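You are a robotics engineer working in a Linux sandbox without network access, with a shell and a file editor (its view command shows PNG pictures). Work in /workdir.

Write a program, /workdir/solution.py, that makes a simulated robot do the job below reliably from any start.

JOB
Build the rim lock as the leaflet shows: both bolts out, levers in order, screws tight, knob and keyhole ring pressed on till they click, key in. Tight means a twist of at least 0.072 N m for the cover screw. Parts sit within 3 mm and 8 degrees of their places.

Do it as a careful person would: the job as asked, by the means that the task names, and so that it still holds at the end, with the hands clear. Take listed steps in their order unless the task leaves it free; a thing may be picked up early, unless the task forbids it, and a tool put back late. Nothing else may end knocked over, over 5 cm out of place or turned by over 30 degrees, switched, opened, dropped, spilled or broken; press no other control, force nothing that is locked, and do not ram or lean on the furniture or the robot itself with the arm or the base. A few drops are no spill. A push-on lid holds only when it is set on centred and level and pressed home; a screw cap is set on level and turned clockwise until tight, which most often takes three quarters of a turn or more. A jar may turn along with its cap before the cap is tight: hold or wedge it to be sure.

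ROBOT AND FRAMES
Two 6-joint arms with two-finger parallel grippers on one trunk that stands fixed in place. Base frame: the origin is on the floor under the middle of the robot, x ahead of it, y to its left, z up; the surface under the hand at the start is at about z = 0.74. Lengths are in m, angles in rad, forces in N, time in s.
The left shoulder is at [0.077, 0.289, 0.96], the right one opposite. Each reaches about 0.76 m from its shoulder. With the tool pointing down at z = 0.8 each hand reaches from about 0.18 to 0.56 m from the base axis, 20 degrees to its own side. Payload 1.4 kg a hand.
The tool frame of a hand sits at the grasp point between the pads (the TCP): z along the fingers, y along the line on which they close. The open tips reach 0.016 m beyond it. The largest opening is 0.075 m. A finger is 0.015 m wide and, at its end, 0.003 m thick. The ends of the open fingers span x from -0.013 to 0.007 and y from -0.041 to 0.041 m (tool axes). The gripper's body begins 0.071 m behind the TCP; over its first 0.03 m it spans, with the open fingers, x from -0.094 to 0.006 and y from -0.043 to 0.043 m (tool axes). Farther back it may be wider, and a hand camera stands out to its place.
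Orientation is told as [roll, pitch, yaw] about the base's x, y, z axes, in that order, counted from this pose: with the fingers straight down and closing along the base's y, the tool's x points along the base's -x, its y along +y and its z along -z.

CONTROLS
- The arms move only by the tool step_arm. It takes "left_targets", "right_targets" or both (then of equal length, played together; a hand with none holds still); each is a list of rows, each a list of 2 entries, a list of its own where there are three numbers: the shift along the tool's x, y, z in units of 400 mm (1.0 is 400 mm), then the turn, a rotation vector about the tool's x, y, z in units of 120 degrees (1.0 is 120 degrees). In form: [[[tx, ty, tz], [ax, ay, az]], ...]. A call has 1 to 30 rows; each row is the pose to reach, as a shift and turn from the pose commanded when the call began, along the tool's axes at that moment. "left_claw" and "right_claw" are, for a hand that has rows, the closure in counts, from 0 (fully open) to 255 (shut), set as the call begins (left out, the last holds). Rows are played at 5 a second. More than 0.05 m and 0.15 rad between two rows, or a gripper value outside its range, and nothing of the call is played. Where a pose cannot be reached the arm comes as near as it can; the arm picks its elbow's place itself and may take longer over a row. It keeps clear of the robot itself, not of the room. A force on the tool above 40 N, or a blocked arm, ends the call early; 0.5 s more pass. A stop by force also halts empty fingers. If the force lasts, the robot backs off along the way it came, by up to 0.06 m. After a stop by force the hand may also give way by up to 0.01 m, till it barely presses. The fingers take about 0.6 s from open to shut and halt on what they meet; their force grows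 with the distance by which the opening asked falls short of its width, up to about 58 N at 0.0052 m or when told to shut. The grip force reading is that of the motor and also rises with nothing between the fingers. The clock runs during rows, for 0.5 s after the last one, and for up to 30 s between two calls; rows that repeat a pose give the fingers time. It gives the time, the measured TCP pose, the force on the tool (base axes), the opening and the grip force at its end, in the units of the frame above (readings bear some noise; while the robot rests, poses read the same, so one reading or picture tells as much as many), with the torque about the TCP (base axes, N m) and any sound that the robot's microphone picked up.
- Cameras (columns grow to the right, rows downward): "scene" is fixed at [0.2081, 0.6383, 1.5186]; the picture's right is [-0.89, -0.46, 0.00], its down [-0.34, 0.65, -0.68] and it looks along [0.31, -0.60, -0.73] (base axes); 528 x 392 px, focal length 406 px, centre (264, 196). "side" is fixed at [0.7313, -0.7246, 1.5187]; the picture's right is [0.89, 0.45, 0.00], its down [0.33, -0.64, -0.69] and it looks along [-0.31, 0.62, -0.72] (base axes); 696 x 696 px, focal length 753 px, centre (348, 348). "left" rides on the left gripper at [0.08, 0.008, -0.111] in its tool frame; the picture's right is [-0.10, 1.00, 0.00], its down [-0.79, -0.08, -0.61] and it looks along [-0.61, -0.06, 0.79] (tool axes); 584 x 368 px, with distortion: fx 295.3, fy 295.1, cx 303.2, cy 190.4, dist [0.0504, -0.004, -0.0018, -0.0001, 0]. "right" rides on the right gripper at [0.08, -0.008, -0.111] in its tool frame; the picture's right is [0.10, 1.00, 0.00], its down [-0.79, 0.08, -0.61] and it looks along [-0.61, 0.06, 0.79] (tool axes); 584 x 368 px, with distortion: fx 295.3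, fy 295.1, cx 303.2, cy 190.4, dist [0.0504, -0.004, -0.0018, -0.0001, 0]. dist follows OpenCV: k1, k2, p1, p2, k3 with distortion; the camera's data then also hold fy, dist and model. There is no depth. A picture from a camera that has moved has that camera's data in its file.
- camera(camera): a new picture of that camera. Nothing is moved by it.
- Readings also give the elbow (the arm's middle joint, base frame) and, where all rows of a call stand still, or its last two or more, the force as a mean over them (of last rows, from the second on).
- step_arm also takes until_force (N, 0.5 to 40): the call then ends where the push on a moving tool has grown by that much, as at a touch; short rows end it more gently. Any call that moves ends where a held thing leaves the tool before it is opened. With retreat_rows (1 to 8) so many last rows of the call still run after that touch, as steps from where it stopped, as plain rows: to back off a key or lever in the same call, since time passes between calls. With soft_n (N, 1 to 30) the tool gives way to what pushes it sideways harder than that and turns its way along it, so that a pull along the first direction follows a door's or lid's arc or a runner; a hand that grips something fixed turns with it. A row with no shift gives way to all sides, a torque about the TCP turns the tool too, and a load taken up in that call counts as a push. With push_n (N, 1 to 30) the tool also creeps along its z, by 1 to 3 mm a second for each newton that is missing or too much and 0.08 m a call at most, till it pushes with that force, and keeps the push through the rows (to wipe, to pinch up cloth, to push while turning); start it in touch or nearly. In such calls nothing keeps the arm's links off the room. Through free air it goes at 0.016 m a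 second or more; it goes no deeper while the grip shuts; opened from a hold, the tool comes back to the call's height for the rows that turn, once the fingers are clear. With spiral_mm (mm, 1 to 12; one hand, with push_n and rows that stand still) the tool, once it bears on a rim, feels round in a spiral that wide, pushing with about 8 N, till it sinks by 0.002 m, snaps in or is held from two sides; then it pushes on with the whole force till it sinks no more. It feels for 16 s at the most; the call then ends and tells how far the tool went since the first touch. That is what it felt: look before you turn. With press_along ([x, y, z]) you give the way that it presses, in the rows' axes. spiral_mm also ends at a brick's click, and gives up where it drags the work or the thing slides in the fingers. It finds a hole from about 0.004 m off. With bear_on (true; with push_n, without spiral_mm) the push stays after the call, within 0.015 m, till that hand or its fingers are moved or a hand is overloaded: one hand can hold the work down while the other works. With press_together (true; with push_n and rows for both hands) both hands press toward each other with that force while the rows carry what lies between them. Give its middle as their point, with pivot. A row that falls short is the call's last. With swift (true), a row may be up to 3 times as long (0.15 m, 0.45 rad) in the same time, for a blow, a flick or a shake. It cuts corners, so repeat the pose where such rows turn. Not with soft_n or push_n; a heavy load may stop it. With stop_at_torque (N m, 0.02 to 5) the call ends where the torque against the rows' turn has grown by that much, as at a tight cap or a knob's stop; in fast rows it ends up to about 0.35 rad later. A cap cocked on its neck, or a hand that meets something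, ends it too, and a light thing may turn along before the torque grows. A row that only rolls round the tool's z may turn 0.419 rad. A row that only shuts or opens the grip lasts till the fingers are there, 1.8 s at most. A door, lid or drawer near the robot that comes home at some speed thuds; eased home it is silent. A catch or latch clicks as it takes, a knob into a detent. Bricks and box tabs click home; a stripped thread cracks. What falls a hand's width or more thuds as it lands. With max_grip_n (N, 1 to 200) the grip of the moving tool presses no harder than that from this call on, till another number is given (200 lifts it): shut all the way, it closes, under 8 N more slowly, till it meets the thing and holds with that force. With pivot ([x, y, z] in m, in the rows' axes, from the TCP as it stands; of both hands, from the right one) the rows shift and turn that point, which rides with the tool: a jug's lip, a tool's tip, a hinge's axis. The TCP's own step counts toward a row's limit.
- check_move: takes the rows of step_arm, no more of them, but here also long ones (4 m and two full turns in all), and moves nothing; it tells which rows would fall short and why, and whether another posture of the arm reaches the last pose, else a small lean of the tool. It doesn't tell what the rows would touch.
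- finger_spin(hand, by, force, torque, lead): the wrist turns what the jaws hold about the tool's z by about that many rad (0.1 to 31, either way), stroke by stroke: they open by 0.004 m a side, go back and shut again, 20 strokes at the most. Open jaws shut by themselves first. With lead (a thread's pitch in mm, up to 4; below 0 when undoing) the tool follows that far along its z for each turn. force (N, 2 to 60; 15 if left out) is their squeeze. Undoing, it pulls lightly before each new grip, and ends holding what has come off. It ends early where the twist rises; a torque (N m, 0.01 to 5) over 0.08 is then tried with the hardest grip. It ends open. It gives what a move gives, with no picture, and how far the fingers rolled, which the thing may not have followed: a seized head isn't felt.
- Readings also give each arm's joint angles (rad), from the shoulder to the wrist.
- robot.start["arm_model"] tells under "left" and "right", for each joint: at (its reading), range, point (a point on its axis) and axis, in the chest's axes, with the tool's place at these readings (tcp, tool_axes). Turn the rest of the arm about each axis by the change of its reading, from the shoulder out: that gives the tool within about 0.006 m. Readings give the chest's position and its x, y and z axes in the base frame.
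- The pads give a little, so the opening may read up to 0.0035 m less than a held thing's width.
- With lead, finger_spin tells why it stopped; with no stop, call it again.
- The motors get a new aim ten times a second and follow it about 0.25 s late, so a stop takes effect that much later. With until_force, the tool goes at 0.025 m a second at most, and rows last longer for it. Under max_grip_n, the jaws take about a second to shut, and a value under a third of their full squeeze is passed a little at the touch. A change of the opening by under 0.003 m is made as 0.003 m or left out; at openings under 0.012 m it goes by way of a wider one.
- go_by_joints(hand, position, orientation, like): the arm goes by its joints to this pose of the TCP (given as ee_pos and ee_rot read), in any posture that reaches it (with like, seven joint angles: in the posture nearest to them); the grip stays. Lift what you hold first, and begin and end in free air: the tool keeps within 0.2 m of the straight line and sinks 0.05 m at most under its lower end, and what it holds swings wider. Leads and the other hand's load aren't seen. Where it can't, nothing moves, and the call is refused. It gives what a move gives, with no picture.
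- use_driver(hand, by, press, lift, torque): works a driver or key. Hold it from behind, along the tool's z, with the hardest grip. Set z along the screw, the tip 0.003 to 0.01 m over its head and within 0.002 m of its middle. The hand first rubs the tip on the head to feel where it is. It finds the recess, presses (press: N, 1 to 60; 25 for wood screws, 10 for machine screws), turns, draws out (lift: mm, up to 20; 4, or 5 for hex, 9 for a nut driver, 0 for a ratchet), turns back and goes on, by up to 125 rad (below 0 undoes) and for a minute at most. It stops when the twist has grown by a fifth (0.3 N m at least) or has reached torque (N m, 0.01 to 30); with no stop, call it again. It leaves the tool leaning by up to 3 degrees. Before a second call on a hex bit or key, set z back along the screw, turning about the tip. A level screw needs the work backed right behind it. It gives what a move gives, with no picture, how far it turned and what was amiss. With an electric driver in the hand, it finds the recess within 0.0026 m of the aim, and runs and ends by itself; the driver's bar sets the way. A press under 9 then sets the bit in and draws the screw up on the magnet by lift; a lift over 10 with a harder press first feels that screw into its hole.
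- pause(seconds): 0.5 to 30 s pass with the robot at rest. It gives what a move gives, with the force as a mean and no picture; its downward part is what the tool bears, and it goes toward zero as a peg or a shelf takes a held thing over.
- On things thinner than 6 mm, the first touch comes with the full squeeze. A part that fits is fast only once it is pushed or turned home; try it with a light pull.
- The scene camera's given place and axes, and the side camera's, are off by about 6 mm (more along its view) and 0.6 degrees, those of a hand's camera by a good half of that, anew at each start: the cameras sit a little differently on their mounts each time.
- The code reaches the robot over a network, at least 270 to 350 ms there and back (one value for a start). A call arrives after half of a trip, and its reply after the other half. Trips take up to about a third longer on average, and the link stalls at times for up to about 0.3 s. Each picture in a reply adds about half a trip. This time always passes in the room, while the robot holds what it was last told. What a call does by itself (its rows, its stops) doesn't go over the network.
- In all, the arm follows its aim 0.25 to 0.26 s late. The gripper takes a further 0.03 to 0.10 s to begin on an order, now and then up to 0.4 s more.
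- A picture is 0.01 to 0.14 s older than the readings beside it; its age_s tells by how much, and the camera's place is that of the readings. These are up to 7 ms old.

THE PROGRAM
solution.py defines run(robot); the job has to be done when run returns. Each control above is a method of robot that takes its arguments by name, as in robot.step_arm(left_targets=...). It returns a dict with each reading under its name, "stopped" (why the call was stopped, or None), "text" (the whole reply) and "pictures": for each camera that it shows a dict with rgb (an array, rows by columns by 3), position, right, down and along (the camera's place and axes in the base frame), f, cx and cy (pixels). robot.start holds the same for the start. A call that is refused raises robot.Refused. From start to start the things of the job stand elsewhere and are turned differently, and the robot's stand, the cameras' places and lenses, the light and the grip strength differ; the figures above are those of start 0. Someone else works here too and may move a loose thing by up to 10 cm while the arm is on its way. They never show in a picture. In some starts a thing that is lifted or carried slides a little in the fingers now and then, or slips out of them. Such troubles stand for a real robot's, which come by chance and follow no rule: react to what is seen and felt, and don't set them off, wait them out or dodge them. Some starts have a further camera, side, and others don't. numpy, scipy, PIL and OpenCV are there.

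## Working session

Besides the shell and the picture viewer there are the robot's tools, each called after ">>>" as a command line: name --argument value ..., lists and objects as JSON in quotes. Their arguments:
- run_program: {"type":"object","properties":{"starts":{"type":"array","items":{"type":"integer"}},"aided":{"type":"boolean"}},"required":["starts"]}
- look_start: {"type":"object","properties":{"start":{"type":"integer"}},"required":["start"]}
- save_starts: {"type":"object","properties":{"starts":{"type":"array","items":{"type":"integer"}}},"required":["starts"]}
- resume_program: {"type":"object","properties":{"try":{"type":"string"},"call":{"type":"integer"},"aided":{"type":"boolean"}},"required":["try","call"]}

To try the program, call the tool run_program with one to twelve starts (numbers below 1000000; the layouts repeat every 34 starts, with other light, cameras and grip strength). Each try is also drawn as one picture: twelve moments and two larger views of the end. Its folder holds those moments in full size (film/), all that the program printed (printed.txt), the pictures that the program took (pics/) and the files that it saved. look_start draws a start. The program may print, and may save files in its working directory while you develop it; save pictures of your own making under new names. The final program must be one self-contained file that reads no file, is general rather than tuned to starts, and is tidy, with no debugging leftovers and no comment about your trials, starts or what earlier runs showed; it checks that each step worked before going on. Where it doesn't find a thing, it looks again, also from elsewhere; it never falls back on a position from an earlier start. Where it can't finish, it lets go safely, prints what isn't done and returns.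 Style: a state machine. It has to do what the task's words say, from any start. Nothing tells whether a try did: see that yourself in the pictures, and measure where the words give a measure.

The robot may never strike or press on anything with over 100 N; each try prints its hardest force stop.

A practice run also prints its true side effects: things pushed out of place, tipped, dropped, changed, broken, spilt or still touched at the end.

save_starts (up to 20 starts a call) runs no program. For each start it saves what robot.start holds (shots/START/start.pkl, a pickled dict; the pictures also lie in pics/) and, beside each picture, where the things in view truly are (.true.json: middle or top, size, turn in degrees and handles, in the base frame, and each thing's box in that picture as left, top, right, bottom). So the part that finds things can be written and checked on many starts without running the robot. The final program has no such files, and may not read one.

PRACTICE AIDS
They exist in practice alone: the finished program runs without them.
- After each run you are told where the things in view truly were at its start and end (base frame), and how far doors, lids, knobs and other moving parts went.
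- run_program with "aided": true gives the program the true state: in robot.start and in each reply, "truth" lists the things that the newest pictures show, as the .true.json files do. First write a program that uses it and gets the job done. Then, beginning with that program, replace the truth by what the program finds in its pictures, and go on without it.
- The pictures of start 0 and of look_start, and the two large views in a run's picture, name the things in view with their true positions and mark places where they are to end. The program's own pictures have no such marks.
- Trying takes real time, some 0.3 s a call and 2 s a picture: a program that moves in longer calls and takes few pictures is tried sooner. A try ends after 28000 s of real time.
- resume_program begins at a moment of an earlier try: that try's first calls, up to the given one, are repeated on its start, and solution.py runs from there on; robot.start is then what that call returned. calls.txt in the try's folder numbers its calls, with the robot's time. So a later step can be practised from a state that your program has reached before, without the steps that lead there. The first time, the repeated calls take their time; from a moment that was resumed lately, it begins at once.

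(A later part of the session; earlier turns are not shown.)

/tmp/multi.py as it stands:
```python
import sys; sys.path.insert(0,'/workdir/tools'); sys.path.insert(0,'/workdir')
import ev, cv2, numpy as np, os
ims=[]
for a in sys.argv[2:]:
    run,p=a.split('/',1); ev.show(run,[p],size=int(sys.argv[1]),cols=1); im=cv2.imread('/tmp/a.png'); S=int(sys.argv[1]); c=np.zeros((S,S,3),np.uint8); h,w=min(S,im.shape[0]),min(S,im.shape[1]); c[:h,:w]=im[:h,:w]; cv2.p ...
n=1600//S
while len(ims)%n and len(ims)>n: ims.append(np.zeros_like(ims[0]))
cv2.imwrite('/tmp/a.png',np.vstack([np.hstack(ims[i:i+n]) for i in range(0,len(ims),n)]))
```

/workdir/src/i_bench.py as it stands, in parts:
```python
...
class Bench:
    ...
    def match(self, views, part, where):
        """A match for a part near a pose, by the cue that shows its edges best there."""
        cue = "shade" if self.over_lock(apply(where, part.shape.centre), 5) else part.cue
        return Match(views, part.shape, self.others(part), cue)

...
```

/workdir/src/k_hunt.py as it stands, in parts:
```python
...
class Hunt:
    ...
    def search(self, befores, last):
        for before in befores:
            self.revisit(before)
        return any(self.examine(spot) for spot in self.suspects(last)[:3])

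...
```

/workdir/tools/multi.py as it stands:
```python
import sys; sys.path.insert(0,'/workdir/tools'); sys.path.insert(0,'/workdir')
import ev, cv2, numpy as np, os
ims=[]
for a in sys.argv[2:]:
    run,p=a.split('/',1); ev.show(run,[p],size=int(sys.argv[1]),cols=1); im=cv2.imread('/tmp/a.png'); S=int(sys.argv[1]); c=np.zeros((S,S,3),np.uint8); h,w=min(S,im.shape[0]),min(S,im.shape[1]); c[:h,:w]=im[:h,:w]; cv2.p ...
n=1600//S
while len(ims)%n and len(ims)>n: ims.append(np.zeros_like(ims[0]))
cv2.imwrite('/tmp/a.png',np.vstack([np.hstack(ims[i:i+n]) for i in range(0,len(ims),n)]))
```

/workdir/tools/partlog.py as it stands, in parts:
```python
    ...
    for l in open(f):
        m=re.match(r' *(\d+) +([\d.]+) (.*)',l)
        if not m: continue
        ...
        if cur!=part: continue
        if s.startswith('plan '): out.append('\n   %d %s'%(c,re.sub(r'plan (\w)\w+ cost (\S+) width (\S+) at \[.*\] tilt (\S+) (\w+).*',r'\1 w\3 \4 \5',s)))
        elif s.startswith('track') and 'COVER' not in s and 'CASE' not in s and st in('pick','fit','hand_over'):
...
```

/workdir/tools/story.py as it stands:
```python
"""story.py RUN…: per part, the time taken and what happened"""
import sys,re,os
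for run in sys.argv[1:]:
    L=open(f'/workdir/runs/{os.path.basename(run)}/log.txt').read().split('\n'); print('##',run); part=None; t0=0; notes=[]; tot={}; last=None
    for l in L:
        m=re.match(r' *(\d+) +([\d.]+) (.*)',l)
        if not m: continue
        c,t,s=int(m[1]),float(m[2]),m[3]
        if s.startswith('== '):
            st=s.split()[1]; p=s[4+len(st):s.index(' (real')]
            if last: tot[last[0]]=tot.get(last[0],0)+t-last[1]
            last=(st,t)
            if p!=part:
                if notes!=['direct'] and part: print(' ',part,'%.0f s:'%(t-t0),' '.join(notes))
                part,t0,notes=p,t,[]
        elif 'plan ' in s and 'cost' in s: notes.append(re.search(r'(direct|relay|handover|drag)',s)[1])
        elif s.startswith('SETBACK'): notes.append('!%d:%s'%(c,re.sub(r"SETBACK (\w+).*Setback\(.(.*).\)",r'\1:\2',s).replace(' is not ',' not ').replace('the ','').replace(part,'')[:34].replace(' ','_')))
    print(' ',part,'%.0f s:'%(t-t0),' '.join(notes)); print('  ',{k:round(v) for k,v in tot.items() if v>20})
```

```bash
cd /workdir && cat > tools/feel.py <<'E'
"""feel.py PART GLOB: tap and push results"""
import re,glob,sys
for f in sorted(sum((glob.glob(f'/workdir/runs/{g}/log.txt') for g in sys.argv[2:]),[])):
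    part=None; out=[]
    for l in open(f):
        m=re.match(r' *(\d+) +([\d.]+) (.*)',l)
        if not m: continue
        s=m[3].strip()
        if s.startswith('== '):
            st=s.split()[1]; part=s[4+len(st):s.index(' (real')]; continue
        if part and sys.argv[1] in part:
            if s.startswith('plan '): out.append('\n    %s %s'%(m[1],re.sub(r'plan (\w)\w+ cost (\S+) width (\S+) at \[.*\] tilt (\S+) (\w+).*',r'\1 w\3 \4 \5',s)))
            elif st=='fit' and s.startswith('track') and 'COVER' not in s and 'CASE' not in s: out.append('v%s:%s'%(m[1],re.search(r'score 0(\S+)',s)[1]))
            elif s.startswith(('tap','push')): v=[float(x) for x in re.search(r'-> \[(.*)\]',s)[1].split()]; out.append('%s%.1f(%.0f,%.0f)'%(s[0],v[2],v[0],v[1]))
            elif s.startswith('FEEL'): out.append('T' if 'True' in s else 'F')
            elif s.startswith('SETBACK'): out.append('!'+s[-26:-2])
    if out: print(f.split('/')[-2][:3]+f.split('start')[-1][:-8].rjust(4),' '.join(out).lstrip('\n'))
E
python3 tools/feel.py spindle '04[5-7]*'; python3 tools/feel.py key '04[67]*' | cut -c1-420
```

```text
045 131     830 l w7.7 8° direct v849:.31 v852:.33 t28.2(-2,0) p19.8(-2,0) p11.4(-2,1) p3.9(-2,0) p-2.2(-2,-0) T
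046 119     340 r w7.7 38° direct v360:.36 v363:.41 t29.1(-1,2) p22.0(-0,1) p15.9(-0,2) p8.6(-0,2) p1.7(0,1) p0.4(0,2) T
046 123     388 r w7.7 38° direct v410:.45 v413:.44 t28.7(0,2) p20.9(0,2) p13.3(1,1) p5.5(1,2) p-0.9(1,1) T
046 125     345 l w7.7 38° direct v368:.45 v371:.45 t32.3(0,-1) t28.8(3,-1) p19.8(2,-2) p9.8(1,-3) p3.1(1,-3) p-1.3(2,-2) T
046 126     342 l w7.7 30° direct v364:.42 v367:.44 ! of the left arm's reach 
    378 l w7.7 31° direct v398:.51 v401:.41 t27.5(-2,2) p25.9(-2,-1) p25.8(-2,-4) t25.7(-1,1) t25.5(-0,1) t25.9(-1,0) F v410:.54 t27.7(-1,5) p23.3(-2,4) p23.4(-0,1) t23.4(1,1) t23.2(2,2) t23.6(-0,1) F v419:.51 t26.8(1,5) p23.3(-0,3) p22.8(0,0) t23.3(1,1) t23.0(2,2) t22.7(2,2) F v428:.54 t26.8(1,4) p23.3(1,3) p23.1(1,0) t23.1(2,1) t22.8(2,1) t23.8(3,2) F ! spindle would not go in 
    445 l w7.7 21° direct !ndle is not where it was 
    467 r w7.7 38° direct v491:.34 v494:.29 t28.4(-1,-1) p20.3(-0,-2) p16.1(-0,-1) p15.5(0,0) t10.7(-1,-1) p4.5(-1,-1) p-0.4(-1,-1) T
046 130     402 l w7.7 45° direct v422:.40 v425:.34 t31.0(0,1) p31.1(2,-2) t31.2(2,0) t30.7(1,0) t31.3(2,0) F v433:.33 t30.5(1,2) p30.6(2,-1) t30.1(2,3) t30.7(1,2) t30.6(3,-0) F v441:.32 t31.4(-0,-2) p30.9(1,-3) t30.7(1,-1) t30.9(4,2) t30.5(1,4) F v449:.30 t30.4(-2,1) p30.4(0,-3) t30.9(-1,1) t30.1(2,-1) t30.9(2,4) F ! spindle would not go in 
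    464 r w7.7 7° direct v484:.11 v487:.18 t25.5(-3,-1) p17.4(-4,-0) p16.8(-3,1) t16.9(-0,0) t16.4(-1,0) t16.3(1,1) F v497:.16 t29.4(-3,-2) p20.6(-4,-1) p16.4(-4,1) p16.7(-3,1) t16.3(-0,-1) t16.1(1,1) t16.1(-1,-1) F v507:.10 t30.0(-2,0) p17.7(-5,1) p17.1(-4,1) t17.1(0,1) t17.3(-2,0) t17.1(3,2) F v516:.11 t30.1(-3,-2) p17.4(-5,-0) p17.3(-4,0) t16.9(-2,-2) t16.9(-2,-0) t17.6(4,0) F ! spindle would not go in 
    533 r w7.7 8° direct v552:.37 v555:.37 t26.2(-0,-1) p17.8(-1,-1) p9.3(-1,-1) p1.6(-1,-1) p-1.8(-1,-1) T
046 132     536 l w7.7 45° direct v559:.52 v562:.50 t32.3(0,0) t27.6(1,0) p18.4(0,-1) p9.0(0,-2) p0.6(-0,-3) p-0.8(-0,-3) T
046 133     373 l w7.7 22° direct v393:.61 v396:.58 t29.6(0,3) p22.8(-2,4) p22.1(-2,1) t22.1(-1,-1) t19.9(-2,-1) p12.7(-5,-2) p10.1(-6,-4) p10.1(-5,-7) t10.5(-2,-4) F v408:.62 t29.0(0,5) p22.2(-2,5) p22.0(-1,2) t21.7(-1,0) t19.4(-4,-0) p11.4(-6,-1) p10.0(-7,-4) t10.3(-3,-2) F v419:.60 t28.1(-1,3) p22.6(-2,4) p22.0(-2,2) t22.1(-1,1) t20.4(-4,0) p11.2(-9,0) p10.2(-9,-3) t10.5(-3,-3) F v430:.58 t28.5(-3,5) p22.3(-5,5) p21.9(-4,2) t21.6(-2,2) t21.4(-3,0) t17.8(-7,2) p10.9(-10,2) p9.8(-10,-1) F ! spindle would not go in 
    448 l w7.7 8° direct !ngers missed the spindle 
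    476 l w8 19° handover v518:.31 v521:.31 t28.5(-1,-2) p21.6(-0,-2) p14.8(-0,-2) p6.9(-0,-3) p-0.1(-0,-3) T
047 136     902 l w7.7 45° direct v925:.55 v928:.55 t25.6(2,0) p17.0(1,-1) p7.8(1,-2) p-0.6(1,-2) T
047 137     1115 l w7.7 38° direct v1137:.30 v1140:.30 t30.0(0,1) p29.0(3,-4) t17.0(-4,5) p14.2(-2,2) p9.9(-2,0) p1.1(-4,2) p-2.3(-5,3) T !is not seen in its place 
    1180 r w7.7 26° direct v1200:.37 v1203:.36 t33.1(2,2) t33.0(2,3) t32.8(2,3) t31.6(2,3) F v1210:.33 t32.7(2,4) t32.5(2,4) t33.1(0,4) t32.5(3,2) F v1217:.32 t33.6(1,-1) t33.8(1,1) t30.9(2,3) p23.8(2,3) p18.2(3,2) p17.7(4,2) t18.0(1,4) F v1227:.53 t33.2(-2,-0) t32.8(-2,2) t33.0(2,-1) t28.2(-1,2) p21.4(-0,2) p15.1(0,1) p9.0(0,0) p2.9(1,1) p-0.2(1,0) T
047 139     1214 r w7.7 37° direct v1233:.55 v1236:.47 t31.3(0,0) p30.8(8,1) t30.5(3,1) t24.8(-5,-1) p18.1(-6,-2) p16.5(0,-1) p14.4(7,-0) p11.0(12,-0) p6.0(14,-1) p-0.5(16,-2) T !is not seen in its place 
    1277 r w7.7 15° direct v1295:.54 v1298:.55 t30.4(1,2) p23.3(2,-0) p15.4(2,0) p8.1(2,-0) p1.5(2,-1) p0.7(2,-1) T
047 140     905 l w7.7 0° direct !its badly in the fingers 
    933 l w7.7 0° direct v952:.25 v955:.22 t28.8(-2,0) p21.3(-1,-0) p11.6(-2,-1) p5.6(-2,-1) p0.7(-2,-2) p1.2(-2,-2) T
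047 144     961 l w7.7 23° direct v984:.34 v987:.37 t29.4(-1,1) p29.0(2,-2) t29.3(-0,1) t29.1(-1,2) t28.9(-3,0) F v995:.33 t30.1(-1,3) p29.3(1,-0) t30.2(3,2) t25.6(3,-3) p17.9(3,-3) p8.9(2,-3) p0.4(3,-3) T
046 119     437 r w32 8° direct v455:.58 v458:.62 t2.0(-0,0) p2.0(0,1) T 
    544 l w6 0° handover v588:.40 v591:.36 t28.5(-1,0) t24.5(-0,2) p16.7(-1,2) p8.4(-0,2) p3.1(0,2) p3.2(1,3) t3.1(1,3) t3.3(0,4) F v602:.34 t21.7(-2,2) p13.5(-2,2) p5.2(-1,2) p3.2(1,2) p3.2(1,3) t3.1(-0,2) t3.2(-1,3) t3.3(-0,3) F v613:.37 t28.3(-3,1) t28.5(-1,1) t22.3(-2,4) p13.7(-2,3) p5.9(-1,4) p2.9(-0,5) p2.9(0,4) T
046 123     465 r w32 7° direct v487:.56 v490:.58 t2.3(1,0) p1.9(2,0) T 
    603 l w6 25° handover v648:.39 v651:.35 t20.3(0,-0) p11.3(-0,-1) p2.0(0,-0) p-0.1(2,-0) T
046 125     491 l w32 38° direct v513:.49 v516:.48 t1.7(-0,2) p1.0(-2,1) T 
    694 r w6 45° handover !e fingers missed the key 
    731 r w6 15° handover !e fingers missed the key 
    765 r w6 10° handover !e fingers missed the key 
    801 r w6 32° handover !e fingers missed the key 
    836 r w6 20° handover !e fingers missed the key 
    869 r w6 20° handover !e fingers missed the key 
    903 r w6 28° handover ! key is not where it was 
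    928 r w6 15° handover !e fingers missed the key 
    962 r w6 42° handover !e fingers missed the key 
    997 r w6 29° handover !e fingers missed the key 
    1034 r w6 42° handover !e fingers missed the key
046 126     547 r w32 7° direct ! is now the measured one 
    580 r w32 8° direct v598:.58 v601:.61 t0.1(0,-1) T 
    684 l w6 7° handover v728:.37 v731:.38 t31.4(1,1) t31.6(1,0) t26.4(-0,0) p19.3(-0,0) p12.5(-1,-0) p6.4(-0,0) p6.1(-0,1) t6.0(-0,1) F v742:.40 t20.7(-1,-1) p12.9(-0,-1) p6.6(-1,1) p6.0(-0,1) t5.9(-0,-0) t5.7(-1,0) t6.0(-1,1) F v752:.40 t21.0(-0,-1) p12.1(-0,-1) p6.3(-0,1) p5.5(-0,1) t6.1(0,0) t6.1(-0,0) t6.2(-0,0) F v762:.42 t20.1(-1,-0) p12.9(-1,1) p6.4(-1,1) p5.9(-1,2) t5.8(-1,1) t5.8(-1,1) t6.0(-1,1) F !'the ke
    792 r w6 8° handover v834:.39 v837:.43 t20.2(-1,-0) p11.1(-0,0) p2.5(-0,0) p-0.5(-0,0) T
046 130     717 r w32 7° direct v736:.62 v739:.62 t3.2(1,-0) t0.6(-0,1) p0.5(-0,1) T 
    826 l w6 45° handover v872:.63 v875:.63 t20.4(-1,-0) p13.0(-2,-0) p4.1(-2,-0) p-1.3(-1,0) T
046 132     642 r w32 7° direct v664:.53 v667:.60 t1.6(1,-0) p1.7(1,-0) T 
    762 l w6 45° handover v810:.58 v813:.52 t19.1(-0,-1) p9.6(-1,-0) p0.1(-0,-0) T
046 133     570 r w32 15° direct v591:.70 v594:.73 t3.1(0,2) t0.2(-1,-1) T 
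    682 r w6 31° handover v729:.45 v732:.44 t26.5(1,-0) t26.4(-0,-2) t26.2(0,-1) t26.4(0,-1) F v739:.49 t25.7(2,0) t25.4(2,1) t25.6(-0,1) t26.3(3,-2) F v746:.50 t25.5(0,-2) t25.4(1,-4) t25.1(3,2) t25.2(1,1) F v753:.50 t25.9(-1,-1) t26.1(-2,-3) t25.5(2,-3) t25.1(2,2) F !'the key would not go in 
    778 l w6 23° handover v818:.55 v821:.54 t19.4(-1,-2) p11.0(-2,-1) p5.4(-2,-1) p0.5(-0,-1) p0.5(-0,-1) T
047 136     980 r w32 7° direct v1002:.61 v1005:.59 t0.6(-0,-0) p0.1(-0,1) T 
    1092 l w6 8° handover v1137:.51 v1140:.47 t22.5(-0,-0) p17.2(-0,0) p8.3(-0,0) p2.5(0,1) p2.6(-0,2) T
047 137     1286 r w32 22° direct !ring is not where it was 
    1312 r w0.0 38° drag 
    1334 r w32 45° direct v1353:.54 v1356:.60 t4.5(2,1) t4.2(-0,2) t4.3(0,2) t4.3(1,-0) F v1363:.39 t3.9(2,1) t3.9(2,2) t3.6(-1,2) t3.7(2,1) F v1370:.42 t1.4(-2,-3) p1.4(-3,-4) T 
    1452 l w6 38° handover v1501:.58 v1504:.57 t22.1(-1,-2) p15.0(-1,-1) p7.3(-1,-2) p0.4(-0,-2) T
047 139     1349 r w32 8° direct v1367:.57 v1370:.61 t-0.4(1,-1) T 
    1517 r w6 37° handover ! fingers as it should be 
    1559 r w6 23° handover v1608:.47 v1611:.51 t30.2(7,-0) t25.6(4,4) p25.1(6,3) t25.3(6,3) t25.2(5,3) F v1619:.51 t25.3(6,2) t25.1(6,2) t25.0(6,4) t24.8(7,2) F v1626:.53 t25.4(6,2) t25.4(6,0) t25.6(6,4) t24.9(5,4) F v1633:.51 t29.9(9,0) t29.9(9,1) t26.3(5,4) p24.7(6,3) p24.9(6,3) t24.6(6,5) F !'the key would not go in 
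    1660 l w6 0° handover v1701:.39 v1704:.37 t20.7(-0,-1) p12.9(-0,-1) p4.8(0,-1) p0.0(0,-0) T
047 140     1033 r w32 15° direct v1054:.69 v1057:.69 t0.0(-0,-0) T 
    1155 l w6 12° handover v1201:.50 v1204:.51 t20.8(-0,1) p12.8(-0,0) p6.0(-1,-0) p3.7(-0,1) p3.5(-0,1) T
047 144     1049 r w32 7° direct v1069:.49 v1072:.45 t5.5(2,0) t5.5(2,2) t2.7(0,-0) p2.6(0,-0) t2.4(-0,0) T 
    1173 l w6 45° handover v1221:.53 v1224:.45 t18.7(-1,-3) p9.4(0,-3) p0.6(1,-3) p-2.1(2,-2) T !is not seen in its place 
    1268 l w3.6 9° direct v1289:.51 v1292:.54 t20.7(-1,-0) p12.8(-0,-1) p3.0(0,-0) p-0.5(-0,-0) T
```

```bash
cd /workdir && export OMP_NUM_THREADS=1; rm -f /tmp/a.png; awk '$1>=1214 && $1<=1250' runs/047_start139/log.txt | grep -v "travel" | cut -c1-200; timeout 200 python3 tools/multi.py 400 047_start139/1227:SPINDLE 047_start139/1230:SPINDLE 047_start139/1233:SPINDLE 047_start139/1236:SPINDLE 047_start137/1137:SPINDLE 047_start137/1140:SPINDLE 047_start137/1203:SPINDLE 047_start137/1227:SPINDLE
```

```text
1214 3206.2    track v[1214] COVER score 0.68 moved [0.1 -0.1 -0.4][0.1 -0.2 0.3]
1214 3206.2    track v[1211, 1214] SCREW score 0.68 moved [-0.1 0.7 0.6][-0.0 0.2 -0.0]
1214 3206.2    CONVINCING second screw score 0.68 agreement 0.46
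1214 3206.2 == next_part second screw (real 6686 s, cpu 233 s, 309 MB)
1214 3206.2 == choose spindle (real 6686 s, cpu 233 s, 309 MB)
1214 3206.2    plan right cost 2.4 width 7.7 at [423.7 211.1 770.8] tilt 37° direct
1214 3206.2 == pick spindle (real 6686 s, cpu 233 s, 309 MB)
1215 3209.5     opening right 23.2 -> 23.1 tool went [-0.4 -0.3 -0.1]
1218 3217.1    track v[1218] SPINDLE score 0.59 moved [0.1 2.8 0.8][-0.1 -0.0 0.9]
1219 3220.9       ease  [-0.2 -0.0 0.1][0.0 0.2 -0.2]
1221 3222.3    track v[1221] SPINDLE score 0.56 moved [0.9 1.0 0.8][-0.0 0.1 0.5]
1222 3226.3       ease onward [-0.8 -0.1 1.2][0.0 0.0 0.0]
1223 3229.8       ease onward [-0.8 -1.2 0.3][-0.2 -0.1 -0.1]
1223 3229.8     landed in 2 [-0.4 -1.1 -0.2][-0.2 -0.1 -0.1] ()
1224 3233.3     opening right 0.0 -> 7.3 tool went [0.2 0.7 -0.0]
1225 3235.0     opening right 0.0 -> 7.3 tool went [0.0 0.0 0.0]
1227 3236.3    track v[1227] SPINDLE score 0.52 moved [-0.3 -0.0 0.4][-0.4 0.6 -0.1]
1230 3240.6    track v[1230] SPINDLE score 0.58 moved [-0.4 -0.2 1.0][-1.2 0.5 0.1]
1230 3240.6 == fit spindle (real 6709 s, cpu 234 s, 309 MB)
1233 3248.8    track v[1233] SPINDLE score 0.55 moved [-0.6 0.1 1.1][-0.4 1.5 0.5]
1233 3248.8    track v[1233] COVER score 0.66 moved [0.1 -0.8 -1.5][-0.2 0.3 0.1]
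1234 3252.3       ease  [-1.0 -0.3 -0.1][-0.1 0.2 0.0]
1236 3253.7    track v[1236] SPINDLE score 0.47 moved [0.0 0.1 0.4][0.2 0.1 0.2]
1236 3253.7    track v[1236] COVER score 0.65 moved [-0.4 -0.2 -1.2][-0.2 0.3 0.2]
1237 3261.1      tap [0.0 0.0] rim 33.5 swing 2.0 -> [0.1 0.1 31.3]
1238 3264.0      push -> [7.7 1.4 30.8]
1239 3270.7      tap [0.0 0.0] rim 30.8 swing 3.5 -> [2.7 1.3 30.5]
1240 3277.2      tap [0.0 0.0] rim 30.5 swing 5.0 -> [-5.2 -0.9 24.8]
1241 3280.1      push -> [-5.9 -1.6 18.1]
1242 3283.1      push -> [0.2 -1.3 16.5]
1243 3286.1      push -> [6.8 -0.4 14.4]
1244 3289.0      push -> [11.5 -0.4 11.0]
1245 3291.9      push -> [14.4 -1.0 6.0]
1246 3294.8      push -> [15.5 -1.7 -0.5]
1246 3294.8     FEEL spindle True calls 10 [15.5 -1.7 -0.5][0.0 -0.4 -0.1]
1248 3298.2     opening right 21.7 -> 22.2 tool went [-0.0 -0.0 0.1]
1249 3300.4 == fasten spindle (real 6866 s, cpu 235 s, 309 MB)
1249 3300.4 == check spindle (real 6866 s, cpu 235 s, 309 MB)
1250 3302.6     opening right 75.0 -> 75.0 tool went [1.0 0.1 1.4]
```

View /tmp/a.png

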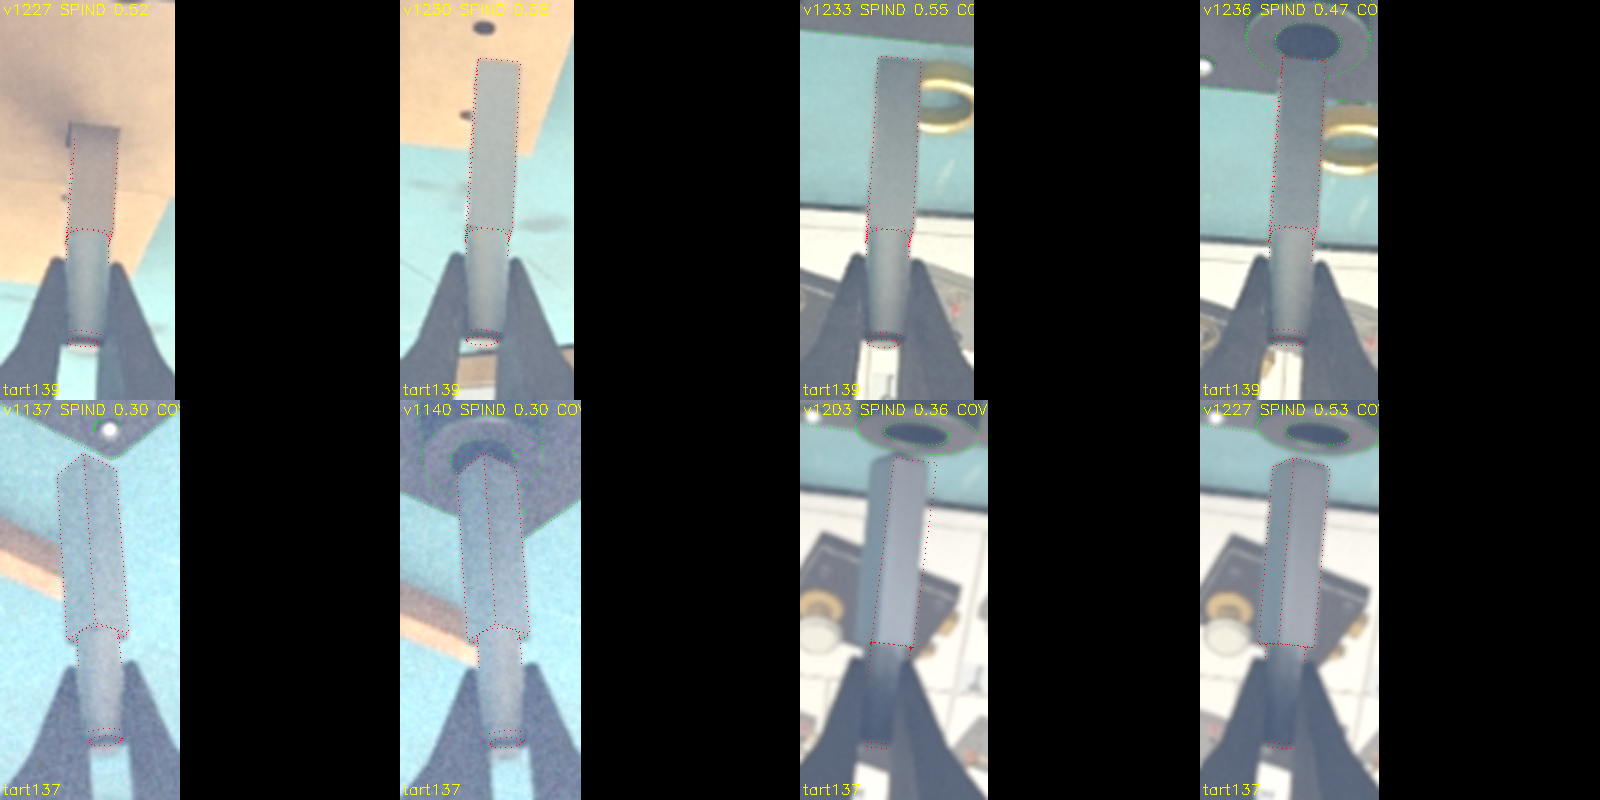

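```bash
cd /workdir && grep -h -B3 -A2 "robot's body" runs/047_start13[456]/log.txt | cut -c1-330 | head -40; python3 tools/story.py runs/047_start13[679] runs/047_start14[01245]
```

```text
1232 3200.7     travel right 3.2 s [0.4 3.3 -3.0][0.2 0.2 0.5]
1235 3206.3     travel right 4.2 s [2.2 0.7 1.0][-0.0 -0.2 0.4]
1238 3213.3     travel right 5.7 s [0.2 -0.5 0.5][-0.1 0.2 0.4]
1241 3221.3    <step_arm {}> left hand out of reach, approached as far as the arm can: row 11 (row 11: the arm would meet the robot's body; short by 0.012 m and 0.07 rad) {}
1241 3221.3 SETBACK find spring Setback('the left hand fell short of a pose')
1241 3221.3 == give_up spring (real 3373 s, cpu 389 s, 350 MB)
--
   0    0.0 == survey None (real 0 s, cpu 2 s, 228 MB)
   3    6.2     travel right 6.2 s [0.2 2.3 0.3][-0.0 0.0 0.3]
   6   10.8     travel left 4.6 s [-0.1 1.1 -0.0][0.3 -0.0 -0.1]
   9   16.6    <step_arm {}> right hand out of reach, approached as far as the arm can: row 12 (row 12: the arm would meet the robot's body; short by 0.013 m and 0.017 rad) {}
   9   16.6 SETBACK survey None Setback('the right hand fell short of a pose')
   9   16.6 == recover None (real 20 s, cpu 3 s, 228 MB)
--
 148  421.8     travel left 11.9 s [0.3 0.1 2.1][0.6 -0.0 -0.4]
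 151  428.8     travel left 5.7 s [0.1 1.6 -0.1][0.1 0.2 0.1]
 155  442.3     travel left 12.2 s [-0.2 -0.0 1.3][0.0 -0.1 0.2]
 158  447.7    <step_arm {}> left hand out of reach, approached as far as the arm can: row 14 (row 14: the arm would meet the robot's body; short by 0.013 m and 0.0 rad) {}
 158  447.7 SETBACK survey None Setback('the left hand fell short of a pose')
 158  447.7 == recover None (real 902 s, cpu 132 s, 300 MB)
--
  50   99.0     travel left 3.3 s [0.5 -1.0 -0.2][0.3 -0.2 0.2]
  54  110.7     travel left 10.5 s [1.0 -1.9 -1.8][-0.2 0.2 0.1]
  57  116.4     travel left 4.5 s [1.2 -2.0 2.8][0.2 -0.3 0.1]
  60  123.5    <step_arm {}> left hand out of reach, approached as far as the arm can: row 22 (row 22: the arm would meet the robot's body; short by 0.02 m and 0.07 rad) {}
  60  123.5 SETBACK survey None Setback('the left hand fell short of a pose')
  60  123.5 == recover None (real 149 s, cpu 5 s, 228 MB)
## runs/047_start136
  None 614 s: !60:survey:left_hand_fell_short_of_a_p
  second screw 534 s: relay direct
  key 156 s: handover
  None 11 s: 
   {'survey': 610, 'pick': 667, 'fit': 539, 'check': 276, 'screw_down': 561, 'press_home': 80, 'hand_over': 56}
## runs/047_start137
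  None 500 s: 
  green lever 155 s: relay direct
  latch 251 s: direct !456:check:_not_seen_in_its_place direct
  first screw 938 s: drag relay !648:SETBACK_pick__Traceback_(most_rece relay !665:SETBACK_pick__Traceback_(most_rece relay !682:SETBACK_pick__Traceback_(most_rece relay !699:SETBACK_pick__Traceback_(most_rece relay !716:SETBACK_pick__Traceback_(most_rece relay direct !869:screw_down:something_is_in_way_of_ !894:choose:no_hand_can_get_at_
  second screw 469 s: relay direct
  spindle 406 s: direct !1158:check:_not_seen_in_its_place direct
  keyhole ring 299 s: direct !1291:pick:_not_where_it_was drag direct
  key 159 s: handover
  None 11 s: 
   {'survey': 500, 'pick': 926, 'fit': 846, 'check': 321, 'set_down': 59, 'recover': 77, 'find': 522, 'drag': 41, 'screw_down': 681, 'press_home': 78, 'hand_over': 57}
## runs/047_start139
  None 479 s: 
  latch 874 s: direct !387:pick:stopped_in_row_6_(right_hand) !407:choose:no_hand_can_get_at_ relay handover !473:pick:fingers_missed_ direct !498:pick:a_pose_is_out_of_left_arm's_r direct !522:pick:a_pose_is_out_of_left_arm's_r handover !554:pick:fingers_missed_ direct !579:pick:a_pose_is_out_of_left_arm's_r direct !612:pick:something_is_in_way_of_left_h direct !645:pick:something_is_in_way_of_left_h handover
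  first screw 404 s: relay direct
  spindle 263 s: direct !1257:check:_not_seen_in_its_place direct
  knob 345 s: direct !1449:fit:_would_not_go_in direct
  key 548 s: handover !1536:pick:_not_in_fingers_as_it_should_ handover !1639:fit:_would_not_go_in handover
  None 12 s: 
   {'survey': 479, 'pick': 1091, 'fit': 941, 'check': 304, 'recover': 68, 'find': 520, 'set_down': 80, 'hand_over': 162, 'screw_down': 832, 'press_home': 91}
## runs/047_start140
  None 585 s: 
  first screw 549 s: relay direct
  second screw 445 s: relay direct
  spindle 161 s: direct !923:fit:_sits_badly_in_fingers direct
  rose 179 s: direct !1012:check:_not_seen_in_its_place
  key 159 s: handover
  None 12 s: 
   {'survey': 585, 'pick': 844, 'fit': 669, 'check': 329, 'set_down': 59, 'screw_down': 650, 'find': 58, 'press_home': 76, 'hand_over': 63}
## runs/047_start141
  None 499 s: 
  green lever 238 s: relay !304:pick:something_is_in_way_of_left_h direct !337:pick:a_pose_is_out_of_left_arm's_r direct
  follower 274 s: direct !548:fit:_would_not_go_in direct
  spring 146 s: relay direct
  first screw 1083 s: direct !714:pick:_not_in_fingers_as_it_should_ direct !747:fit:a_pose_is_out_of_left_arm's_re direct !785:fit:a_pose_is_out_of_left_arm's_re direct !823:fit:a_pose_is_out_of_left_arm's_re direct !861:fit:a_pose_is_out_of_left_arm's_re direct !893:fit:_sits_badly_in_fingers direct !926:fit:a_pose_is_out_of_left_arm's_re direct !951:pick:fingers_missed_ direct !985:pick:fingers_missed_ direct !1031:fit:a_pose_is_out_of_left_arm's_re handover !1058:pick:fingers_missed_ direct !1087:pick:a_pose_is_out_of_right_arm's_ direct !1124:pick:fingers_missed_
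   {'survey': 499, 'pick': 1039, 'fit': 589, 'check': 199, 'recover': 46, 'find': 210, 'set_down': 248}
## runs/047_start142
  None 572 s: 
  green lever 269 s: relay !324:pick:something_is_in_way_of_left_h relay direct
  cover 520 s: !595:choose:no_hand_can_get_at_ !612:choose:no_hand_can_get_at_ !628:choose:no_hand_can_get_at_ !644:choose:no_hand_can_get_at_ !660:choose:no_hand_can_get_at_ !676:choose:no_hand_can_get_at_ !692:choose:no_hand_can_get_at_ !708:choose:no_hand_can_get_at_ !724:choose:no_hand_can_get_at_ !740:choose:no_hand_can_get_at_ !756:choose:no_hand_can_get_at_ !772:choose:no_hand_can_get_at_ !788:choose:no_hand_can_get_at_
   {'survey': 572, 'pick': 394, 'fit': 263, 'check': 154, 'recover': 138, 'find': 449}
## runs/047_start144
  None 456 s: 
  green lever 188 s: relay !283:pick:fingers_missed_ direct
  cover 130 s: relay direct
  key 336 s: handover !1238:check:_not_seen_in_its_place direct
  None 12 s: 
   {'survey': 456, 'pick': 854, 'fit': 699, 'check': 378, 'find': 101, 'set_down': 20, 'screw_down': 956, 'press_home': 97, 'hand_over': 66}
## runs/047_start145
  None 563 s: 
  deadbolt 147 s: relay direct
  green lever 354 s: relay !340:pick:something_is_in_way_of_left_h direct !363:pick:a_pose_is_out_of_left_arm's_r direct !386:pick:a_pose_is_out_of_left_arm's_r relay !417:pick:fingers_missed_ direct
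  spring 656 s: !630:choose:no_hand_can_get_at_ drag !647:choose:no_hand_can_get_at_ drag !664:choose:no_hand_can_get_at_ drag !682:choose:no_hand_can_get_at_ drag !699:choose:no_hand_can_get_at_ drag !717:choose:no_hand_can_get_at_ drag !735:choose:no_hand_can_get_at_ drag !752:choose:no_hand_can_get_at_ drag !770:choose:no_hand_can_get_at_ drag !788:choose:no_hand_can_get_at_ drag !804:choose:no_hand_can_get_at_ drag !822:choose:no_hand_can_get_at_ drag !840:choose:no_hand_can_get_at_ drag
   {'survey': 563, 'pick': 427, 'fit': 259, 'check': 137, 'recover': 135, 'find': 662}
```

```bash
cd /workdir && export OMP_NUM_THREADS=1; for r in 141:289:366 142:305:360 144:265:320 145:322:445 137:0:0; do IFS=: read s a b <<< $r; echo "## $s"; awk -v a=$a -v b=$b '$1>=a && $1<=b' runs/047_start$s/log.txt | grep "plan \|SETBACK\|landed\|ease onward\|LEVER\|fits\|opening.* 0.0 ->" | cut -c1-170; done | head -120; grep -A14 "== choose green" runs/047_start137/log.txt | cut -c1-150 | head -16
```

```text
## 141
 289  763.9    track v[286, 289] LEVER score 0.65 moved [-0.0 0.0 0.3][-0.5 -1.4 0.1]
 289  763.9    plan left cost 9.1 width 8 at [622.2 97.1 755.4] tilt 30° relay to [307.3 -38.4 740.0]
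 294  778.4    track v[294] LEVER score 0.56 moved [0.2 0.7 -0.9][0.2 0.1 0.3]
 298  785.0    track v[298] LEVER score 0.57 moved [0.2 0.4 -0.9][0.2 0.2 0.0]
 299  789.1       ease onward [2.3 -0.9 2.9][-0.0 -0.6 -0.0]
 300  792.3       ease onward [3.4 0.5 5.3][-0.0 -0.8 0.3]
 301  795.6       ease onward [2.4 0.4 5.1][-0.0 -0.6 0.3]
 302  798.8       ease onward [2.9 0.8 5.6][-0.0 -0.7 0.2]
 303  802.2       ease onward [2.8 0.8 5.4][-0.1 -0.7 0.3]
 304  805.4       ease onward [3.0 0.4 5.4][-0.0 -0.8 0.2]
 304  805.4 SETBACK pick green lever Setback('something is in the way of the left hand')
 321  840.5    fits 0.62 0.60 0.60 0.62 0.62 0.62 0.60 0.18 0.18 0.62 0.10 0.11 0.18 views [311, 314, 317, 321] -> True ('[619.5 101.4 755.5]', '', 'up', array([0., 0., 1
 321  840.5    plan left cost 5.4 width 28 at [619.5 101.4 755.5] tilt 45° direct
 325  855.0    track v[325] LEVER score 0.52 moved [1.2 -0.6 0.0][-0.0 -0.1 0.2]
 328  859.8    track v[328] LEVER score 0.48 moved [-0.3 -0.2 0.4][0.2 0.1 -0.3]
 329  863.7       ease onward [3.4 0.3 2.3][-0.0 -0.5 0.1]
 330  867.1       ease onward [4.1 1.2 1.5][0.2 -0.7 0.2]
 331  870.4       ease onward [2.0 1.4 -1.4][0.0 -0.4 0.1]
 332  873.6       ease onward [2.0 1.0 1.5][-0.0 -0.5 0.1]
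 333  876.9       ease onward [3.2 0.5 3.2][-0.1 -0.8 0.2]
 334  880.1       ease onward [4.3 0.8 2.7][-0.0 -0.7 0.1]
 334  880.1     landed in 6 [2.8 0.1 1.2][-0.0 -0.7 0.1] ()
 335  882.0     opening left 0.0 -> 26.9 tool went [-0.1 -0.2 -0.3]
 337  883.3    track v[337] LEVER score 0.50 moved [-0.5 -0.1 0.4][0.5 0.3 -1.3]
 337  883.3 SETBACK pick green lever Setback("a pose is out of the left arm's reach")
 342  898.7    track v[342] LEVER score 0.54 moved [0.5 -0.1 0.3][-0.4 0.1 -1.3]
 343  903.5       ease onward [2.6 1.7 4.4][0.3 -0.9 0.2]
 348  909.8    track v[348] LEVER score 0.65 moved [0.5 0.1 1.9][0.3 -0.2 -0.2]
 348  909.8    plan left cost 3.3 width 28 at [499.0 364.6 743.4] tilt 23° direct
 352  916.6    track v[352] LEVER score 0.59 moved [-0.4 0.8 0.7][0.1 -0.1 0.1]
 355  921.4    track v[355] LEVER score 0.60 moved [0.6 -0.7 1.2][0.1 -0.2 -0.1]
 356  925.3       ease onward [1.1 0.9 3.9][-0.0 -0.1 0.4]
 357  928.5       ease onward [1.4 0.8 4.5][0.1 -0.2 0.0]
 358  931.8       ease onward [1.5 0.9 5.3][0.2 -0.4 0.3]
 359  935.0       ease onward [1.7 1.4 5.4][0.1 -0.3 0.0]
 360  938.4       ease onward [1.0 0.7 5.3][0.1 -0.3 -0.0]
 360  938.4     landed in 5 [-0.3 -0.3 2.2][0.1 -0.3 -0.0] ()
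 361  940.3     opening left 0.0 -> 26.7 tool went [3.3 1.0 0.3]
 363  941.6    track v[363] LEVER score 0.57 moved [0.1 0.1 0.3][-0.2 -0.2 0.5]
 366  945.6    track v[366] LEVER score 0.60 moved [0.2 0.2 0.2][-0.0 -0.2 0.6]
## 142
 309  816.8    track v[306, 309] LEVER score 0.67 moved [0.4 -0.7 0.6][-0.0 -0.2 0.0]
 309  816.8    plan left cost 10.2 width 8 at [622.6 -1.4 755.5] tilt 37° relay to [269.8 -75.3 740.0]
 314  834.0    track v[314] LEVER score 0.52 moved [0.6 0.9 -0.9][0.2 0.3 0.9]
 318  840.5    track v[318] LEVER score 0.51 moved [-0.6 -0.5 -1.1][0.1 0.1 0.2]
 319  844.2       ease onward [-1.2 2.2 1.1][0.2 0.1 0.1]
 320  847.4       ease onward [-0.6 1.2 3.8][-0.1 -0.1 0.3]
 321  850.6       ease onward [1.3 0.7 4.8][-0.1 -0.3 0.1]
 322  853.8       ease onward [0.1 0.2 5.2][-0.0 -0.2 0.2]
 323  857.0       ease onward [0.5 0.1 5.5][-0.1 -0.4 0.1]
 324  860.3       ease onward [0.9 0.6 5.8][-0.1 -0.1 0.3]
 324  860.3 SETBACK pick green lever Setback('something is in the way of the left hand')
 341  904.5    fits 0.60 0.60 0.60 0.60 0.60 0.60 0.57 0.23 0.21 0.60 0.60 0.21 0.21 views [331, 334, 338, 341] -> True ('[621.1 3.2 755.5]', '', 'up', array([0., 0., 1.]
 341  904.5    plan left cost 11.3 width 19.2 at [621.1 3.2 755.5] tilt 47° relay to [276.7 -173.4 743.3]
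 348  929.7    track v[348] LEVER score 0.44 moved [-0.5 -1.8 -0.9][0.2 0.1 -0.2]
 352  936.1    track v[352] LEVER score 0.42 moved [-0.1 -0.1 -1.0][0.1 0.1 -0.0]
 353  939.8       ease onward [0.7 1.3 2.5][-0.1 -0.1 -0.0]
 354  943.0       ease onward [0.7 0.6 1.2][0.1 0.1 0.1]
 354  943.0     landed in 2 [0.4 0.1 0.2][0.1 0.1 0.1] ()
 355  944.9     opening left 0.0 -> 18.3 tool went [-0.4 0.4 0.2]
 357  946.2    track v[357] LEVER score 0.36 moved [-0.1 -1.9 1.1][-0.3 0.2 -1.4]
 360  950.1    track v[360] LEVER score 0.57 moved [-0.0 -0.2 -0.2][-0.5 0.1 0.0]
## 144
 265  749.1    track v[262, 265] LEVER score 0.71 moved [-0.0 -0.5 0.6][-0.3 -0.3 0.0]
 265  749.1    plan left cost 10.0 width 8 at [583.3 173.9 755.4] tilt 23° relay to [272.3 -46.4 740.0]
 271  769.7    track v[271] LEVER score 0.51 moved [-0.1 -0.2 -0.5][0.2 0.1 0.0]
 275  776.6    track v[275] LEVER score 0.58 moved [0.5 -0.0 -0.5][0.2 0.1 0.2]
 276  780.5       ease onward [2.7 -1.3 1.9][-0.2 -0.6 -0.1]
 277  783.8       ease onward [3.3 -1.7 4.2][-0.2 -0.8 0.0]
 278  787.1       ease onward [3.0 -1.4 3.6][-0.1 -0.3 0.0]
 279  790.4       ease onward [3.0 -1.3 4.0][-0.3 -0.6 -0.1]
 280  793.6       ease onward [2.1 -1.2 4.2][-0.2 -0.3 -0.1]
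 281  797.0       ease onward [2.4 -1.9 4.6][-0.2 -0.7 -0.1]
 281  797.0     landed in 6 [0.9 -0.6 3.1][-0.2 -0.7 -0.1] ()
 282  799.9     opening left 0.0 -> 0.0 tool went [1.3 -0.3 0.6]
 283  801.6     opening left 0.0 -> 0.0 tool went [0.0 0.0 0.0]
 283  801.6 SETBACK pick green lever Setback('the fingers missed the green lever')
 300  839.2    fits 0.63 0.63 0.63 0.61 0.61 0.63 0.61 0.20 0.16 0.63 0.29 0.21 0.19 views [290, 293, 296, 300] -> True ('[581.7 175.0 755.5]', '', 'up', array([0., 0., 1
 300  839.2    plan left cost 4.8 width 28 at [581.7 175.0 755.5] tilt 30° direct
 305  856.6    track v[305] LEVER score 0.57 moved [0.1 -0.3 -0.0][0.0 -0.0 -0.2]
 308  861.5    track v[308] LEVER score 0.59 moved [-0.1 0.8 -0.2][0.1 -0.0 -0.0]
 309  865.4       ease onward [-1.2 -0.3 -3.2][0.0 0.2 -0.1]
 310  869.0       ease onward [-3.1 -1.0 -4.2][0.0 0.4 -0.1]
 311  872.5       ease onward [-2.1 -1.1 -4.7][0.0 0.3 -0.0]
 312  876.1       ease onward [-1.0 0.3 -2.6][0.0 0.1 -0.1]
 312  876.1     landed in 4 [0.5 1.0 -1.1][0.0 0.1 -0.1] ()
 313  878.0     opening left 0.0 -> 26.7 tool went [0.5 -0.0 -1.3]
 315  879.4    track v[315] LEVER score 0.59 moved [-0.4 -4.5 0.4][-0.3 -0.2 0.2]
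 318  883.8    track v[318] LEVER score 0.62 moved [0.0 0.1 0.1][0.1 -0.0 0.0]
## 145
 325  871.0    track v[322, 325] LEVER score 0.62 moved [-0.5 -0.3 1.0][0.2 -3.5 2.3]
 325  871.0    plan left cost 9.7 width 8 at [609.4 101.5 755.4] tilt 30° relay to [305.5 -5.9 740.0]
 330  887.3    track v[330] LEVER score 0.59 moved [-0.4 0.2 -1.1][0.2 0.2 0.4]
 334  893.8    track v[334] LEVER score 0.59 moved [-0.4 -0.6 -1.0][0.2 0.1 0.2]
 335  897.7       ease onward [2.3 -0.7 4.2][-0.2 -0.3 0.0]
 336  900.9       ease onward [3.2 -0.7 5.2][-0.2 -0.5 0.1]
 337  904.2       ease onward [3.1 -0.8 5.2][-0.4 -0.6 0.0]
 338  907.6       ease onward [3.8 -1.3 5.1][-0.3 -0.8 -0.0]
 339  910.9       ease onward [2.3 -1.4 5.0][-0.3 -0.7 -0.1]
 340  914.1       ease onward [2.7 -2.2 5.2][-0.3 -0.6 -0.2]
 340  914.1 SETBACK pick green lever Setback('something is in the way of the left hand')
 358  954.8    fits 0.54 0.56 0.54 0.56 0.54 0.34 0.56 0.20 0.21 0.10 0.56 0.20 0.13 views [348, 351, 354, 358] -> True ('[610.1 102.1 752.6]', 'tumbled', 'up', array([-0
 358  954.8    plan left cost 4.8 width 28 at [610.1 102.1 752.6] tilt 46° direct
 362  967.1    track v[362] LEVER score 0.62 moved [1.0 -1.5 1.1][0.1 3.3 -0.0]
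 363  969.5 SETBACK pick green lever Setback("a pose is out of the left arm's reach")
 381 1010.7    fits 0.55 0.53 0.55 0.53 0.53 0.40 0.53 0.19 0.18 0.55 0.08 0.11 0.18 views [371, 374, 377, 381] -> True ('[609.8 101.7 752.6]', 'tumbled', 'up', array([-0
 381 1010.7    plan left cost 6.3 width 28 at [609.8 101.7 752.6] tilt 45° direct
 385 1022.7    track v[385] LEVER score 0.63 moved [1.3 -0.6 0.9][-0.0 3.1 0.1]
 386 1025.1 SETBACK pick green lever Setback("a pose is out of the left arm's reach")
 404 1066.1    fits 0.56 0.56 0.54 0.56 0.56 0.56 0.54 0.22 0.20 0.56 0.18 0.28 0.20 views [394, 397, 400, 404] -> True ('[610.0 101.9 755.5]', '', 'up', array([0., 0., 1
 404 1066.1    plan left cost 10.0 width 19.2 at [610.0 101.9 755.5] tilt 21° relay to [267.8 47.3 743.2]
 409 1084.9    track v[409] LEVER score 0.64 moved [-0.5 0.5 -0.2][0.1 -0.0 -0.0]
 413 1091.5    track v[413] LEVER score 0.60 moved [-0.6 -0.6 -0.5][-0.0 -0.0 -0.1]
 414 1095.6       ease onward [1.1 -1.2 2.0][-0.2 -0.3 -0.1]
 415 1098.9       ease onward [3.6 -1.7 6.4][-0.3 -0.9 -0.0]
 416 1102.1       ease onward [1.0 -0.9 2.4][-0.1 -0.5 -0.1]
 416 1102.1     landed in 3 [-0.5 0.1 0.9][-0.1 -0.5 -0.1] ()
 417 1104.0     opening left 0.0 -> 0.0 tool went [1.1 -1.0 1.5]
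 417 1104.0 SETBACK pick green lever Setback('the fingers missed the green lever')
 276  751.9 == choose green lever (real 1193 s, cpu 146 s, 302 MB)
 276  751.9    plan left cost 9.6 width 8 at [613.5 111.5 755.4] tilt 30° relay to [254.1 -10.5 740.0]
 276  751.9 == pick green lever (real 1194 s, cpu 147 s, 302 MB)
 278  764.0     travel right 12.1 s [1.2 0.1 -1.0][0.1 -0.1 0.3]
 279  765.9     opening left 22.0 -> 21.7 tool went [-0.9 0.0 -0.2]
 280  771.9     travel left 6.0 s [-0.9 2.1 2.0][-0.2 0.0 -0.1]
 282  773.2    track v[282] LEVER score 0.52 moved [-1.1 0.2 -1.7][0.6 0.0 1.0]
 283  775.7     opening left 14.0 -> 13.7 tool went [0.5 -0.3 0.2]
 284  778.6       ease  [-0.3 1.0 -1.6][0.0 -0.0 -0.1]
 286  780.0    track v[286] LEVER score 0.54 moved [-0.0 0.5 -1.2][0.2 0.1 -0.3]
 287  783.9       ease onward [2.9 -0.7 2.3][-0.2 -0.6 0.0]
 288  787.2       ease onward [2.7 0.2 2.4][-0.2 -0.4 -0.0]
 289  790.5       ease onward [3.6 -0.6 3.1][-0.2 -0.6 0.1]
 290  793.7       ease onward [3.3 1.0 2.9][-0.1 -0.6 0.1]
 291  797.0       ease onward [1.7 0.6 2.8][-0.2 -0.4 -0.0]
--
```

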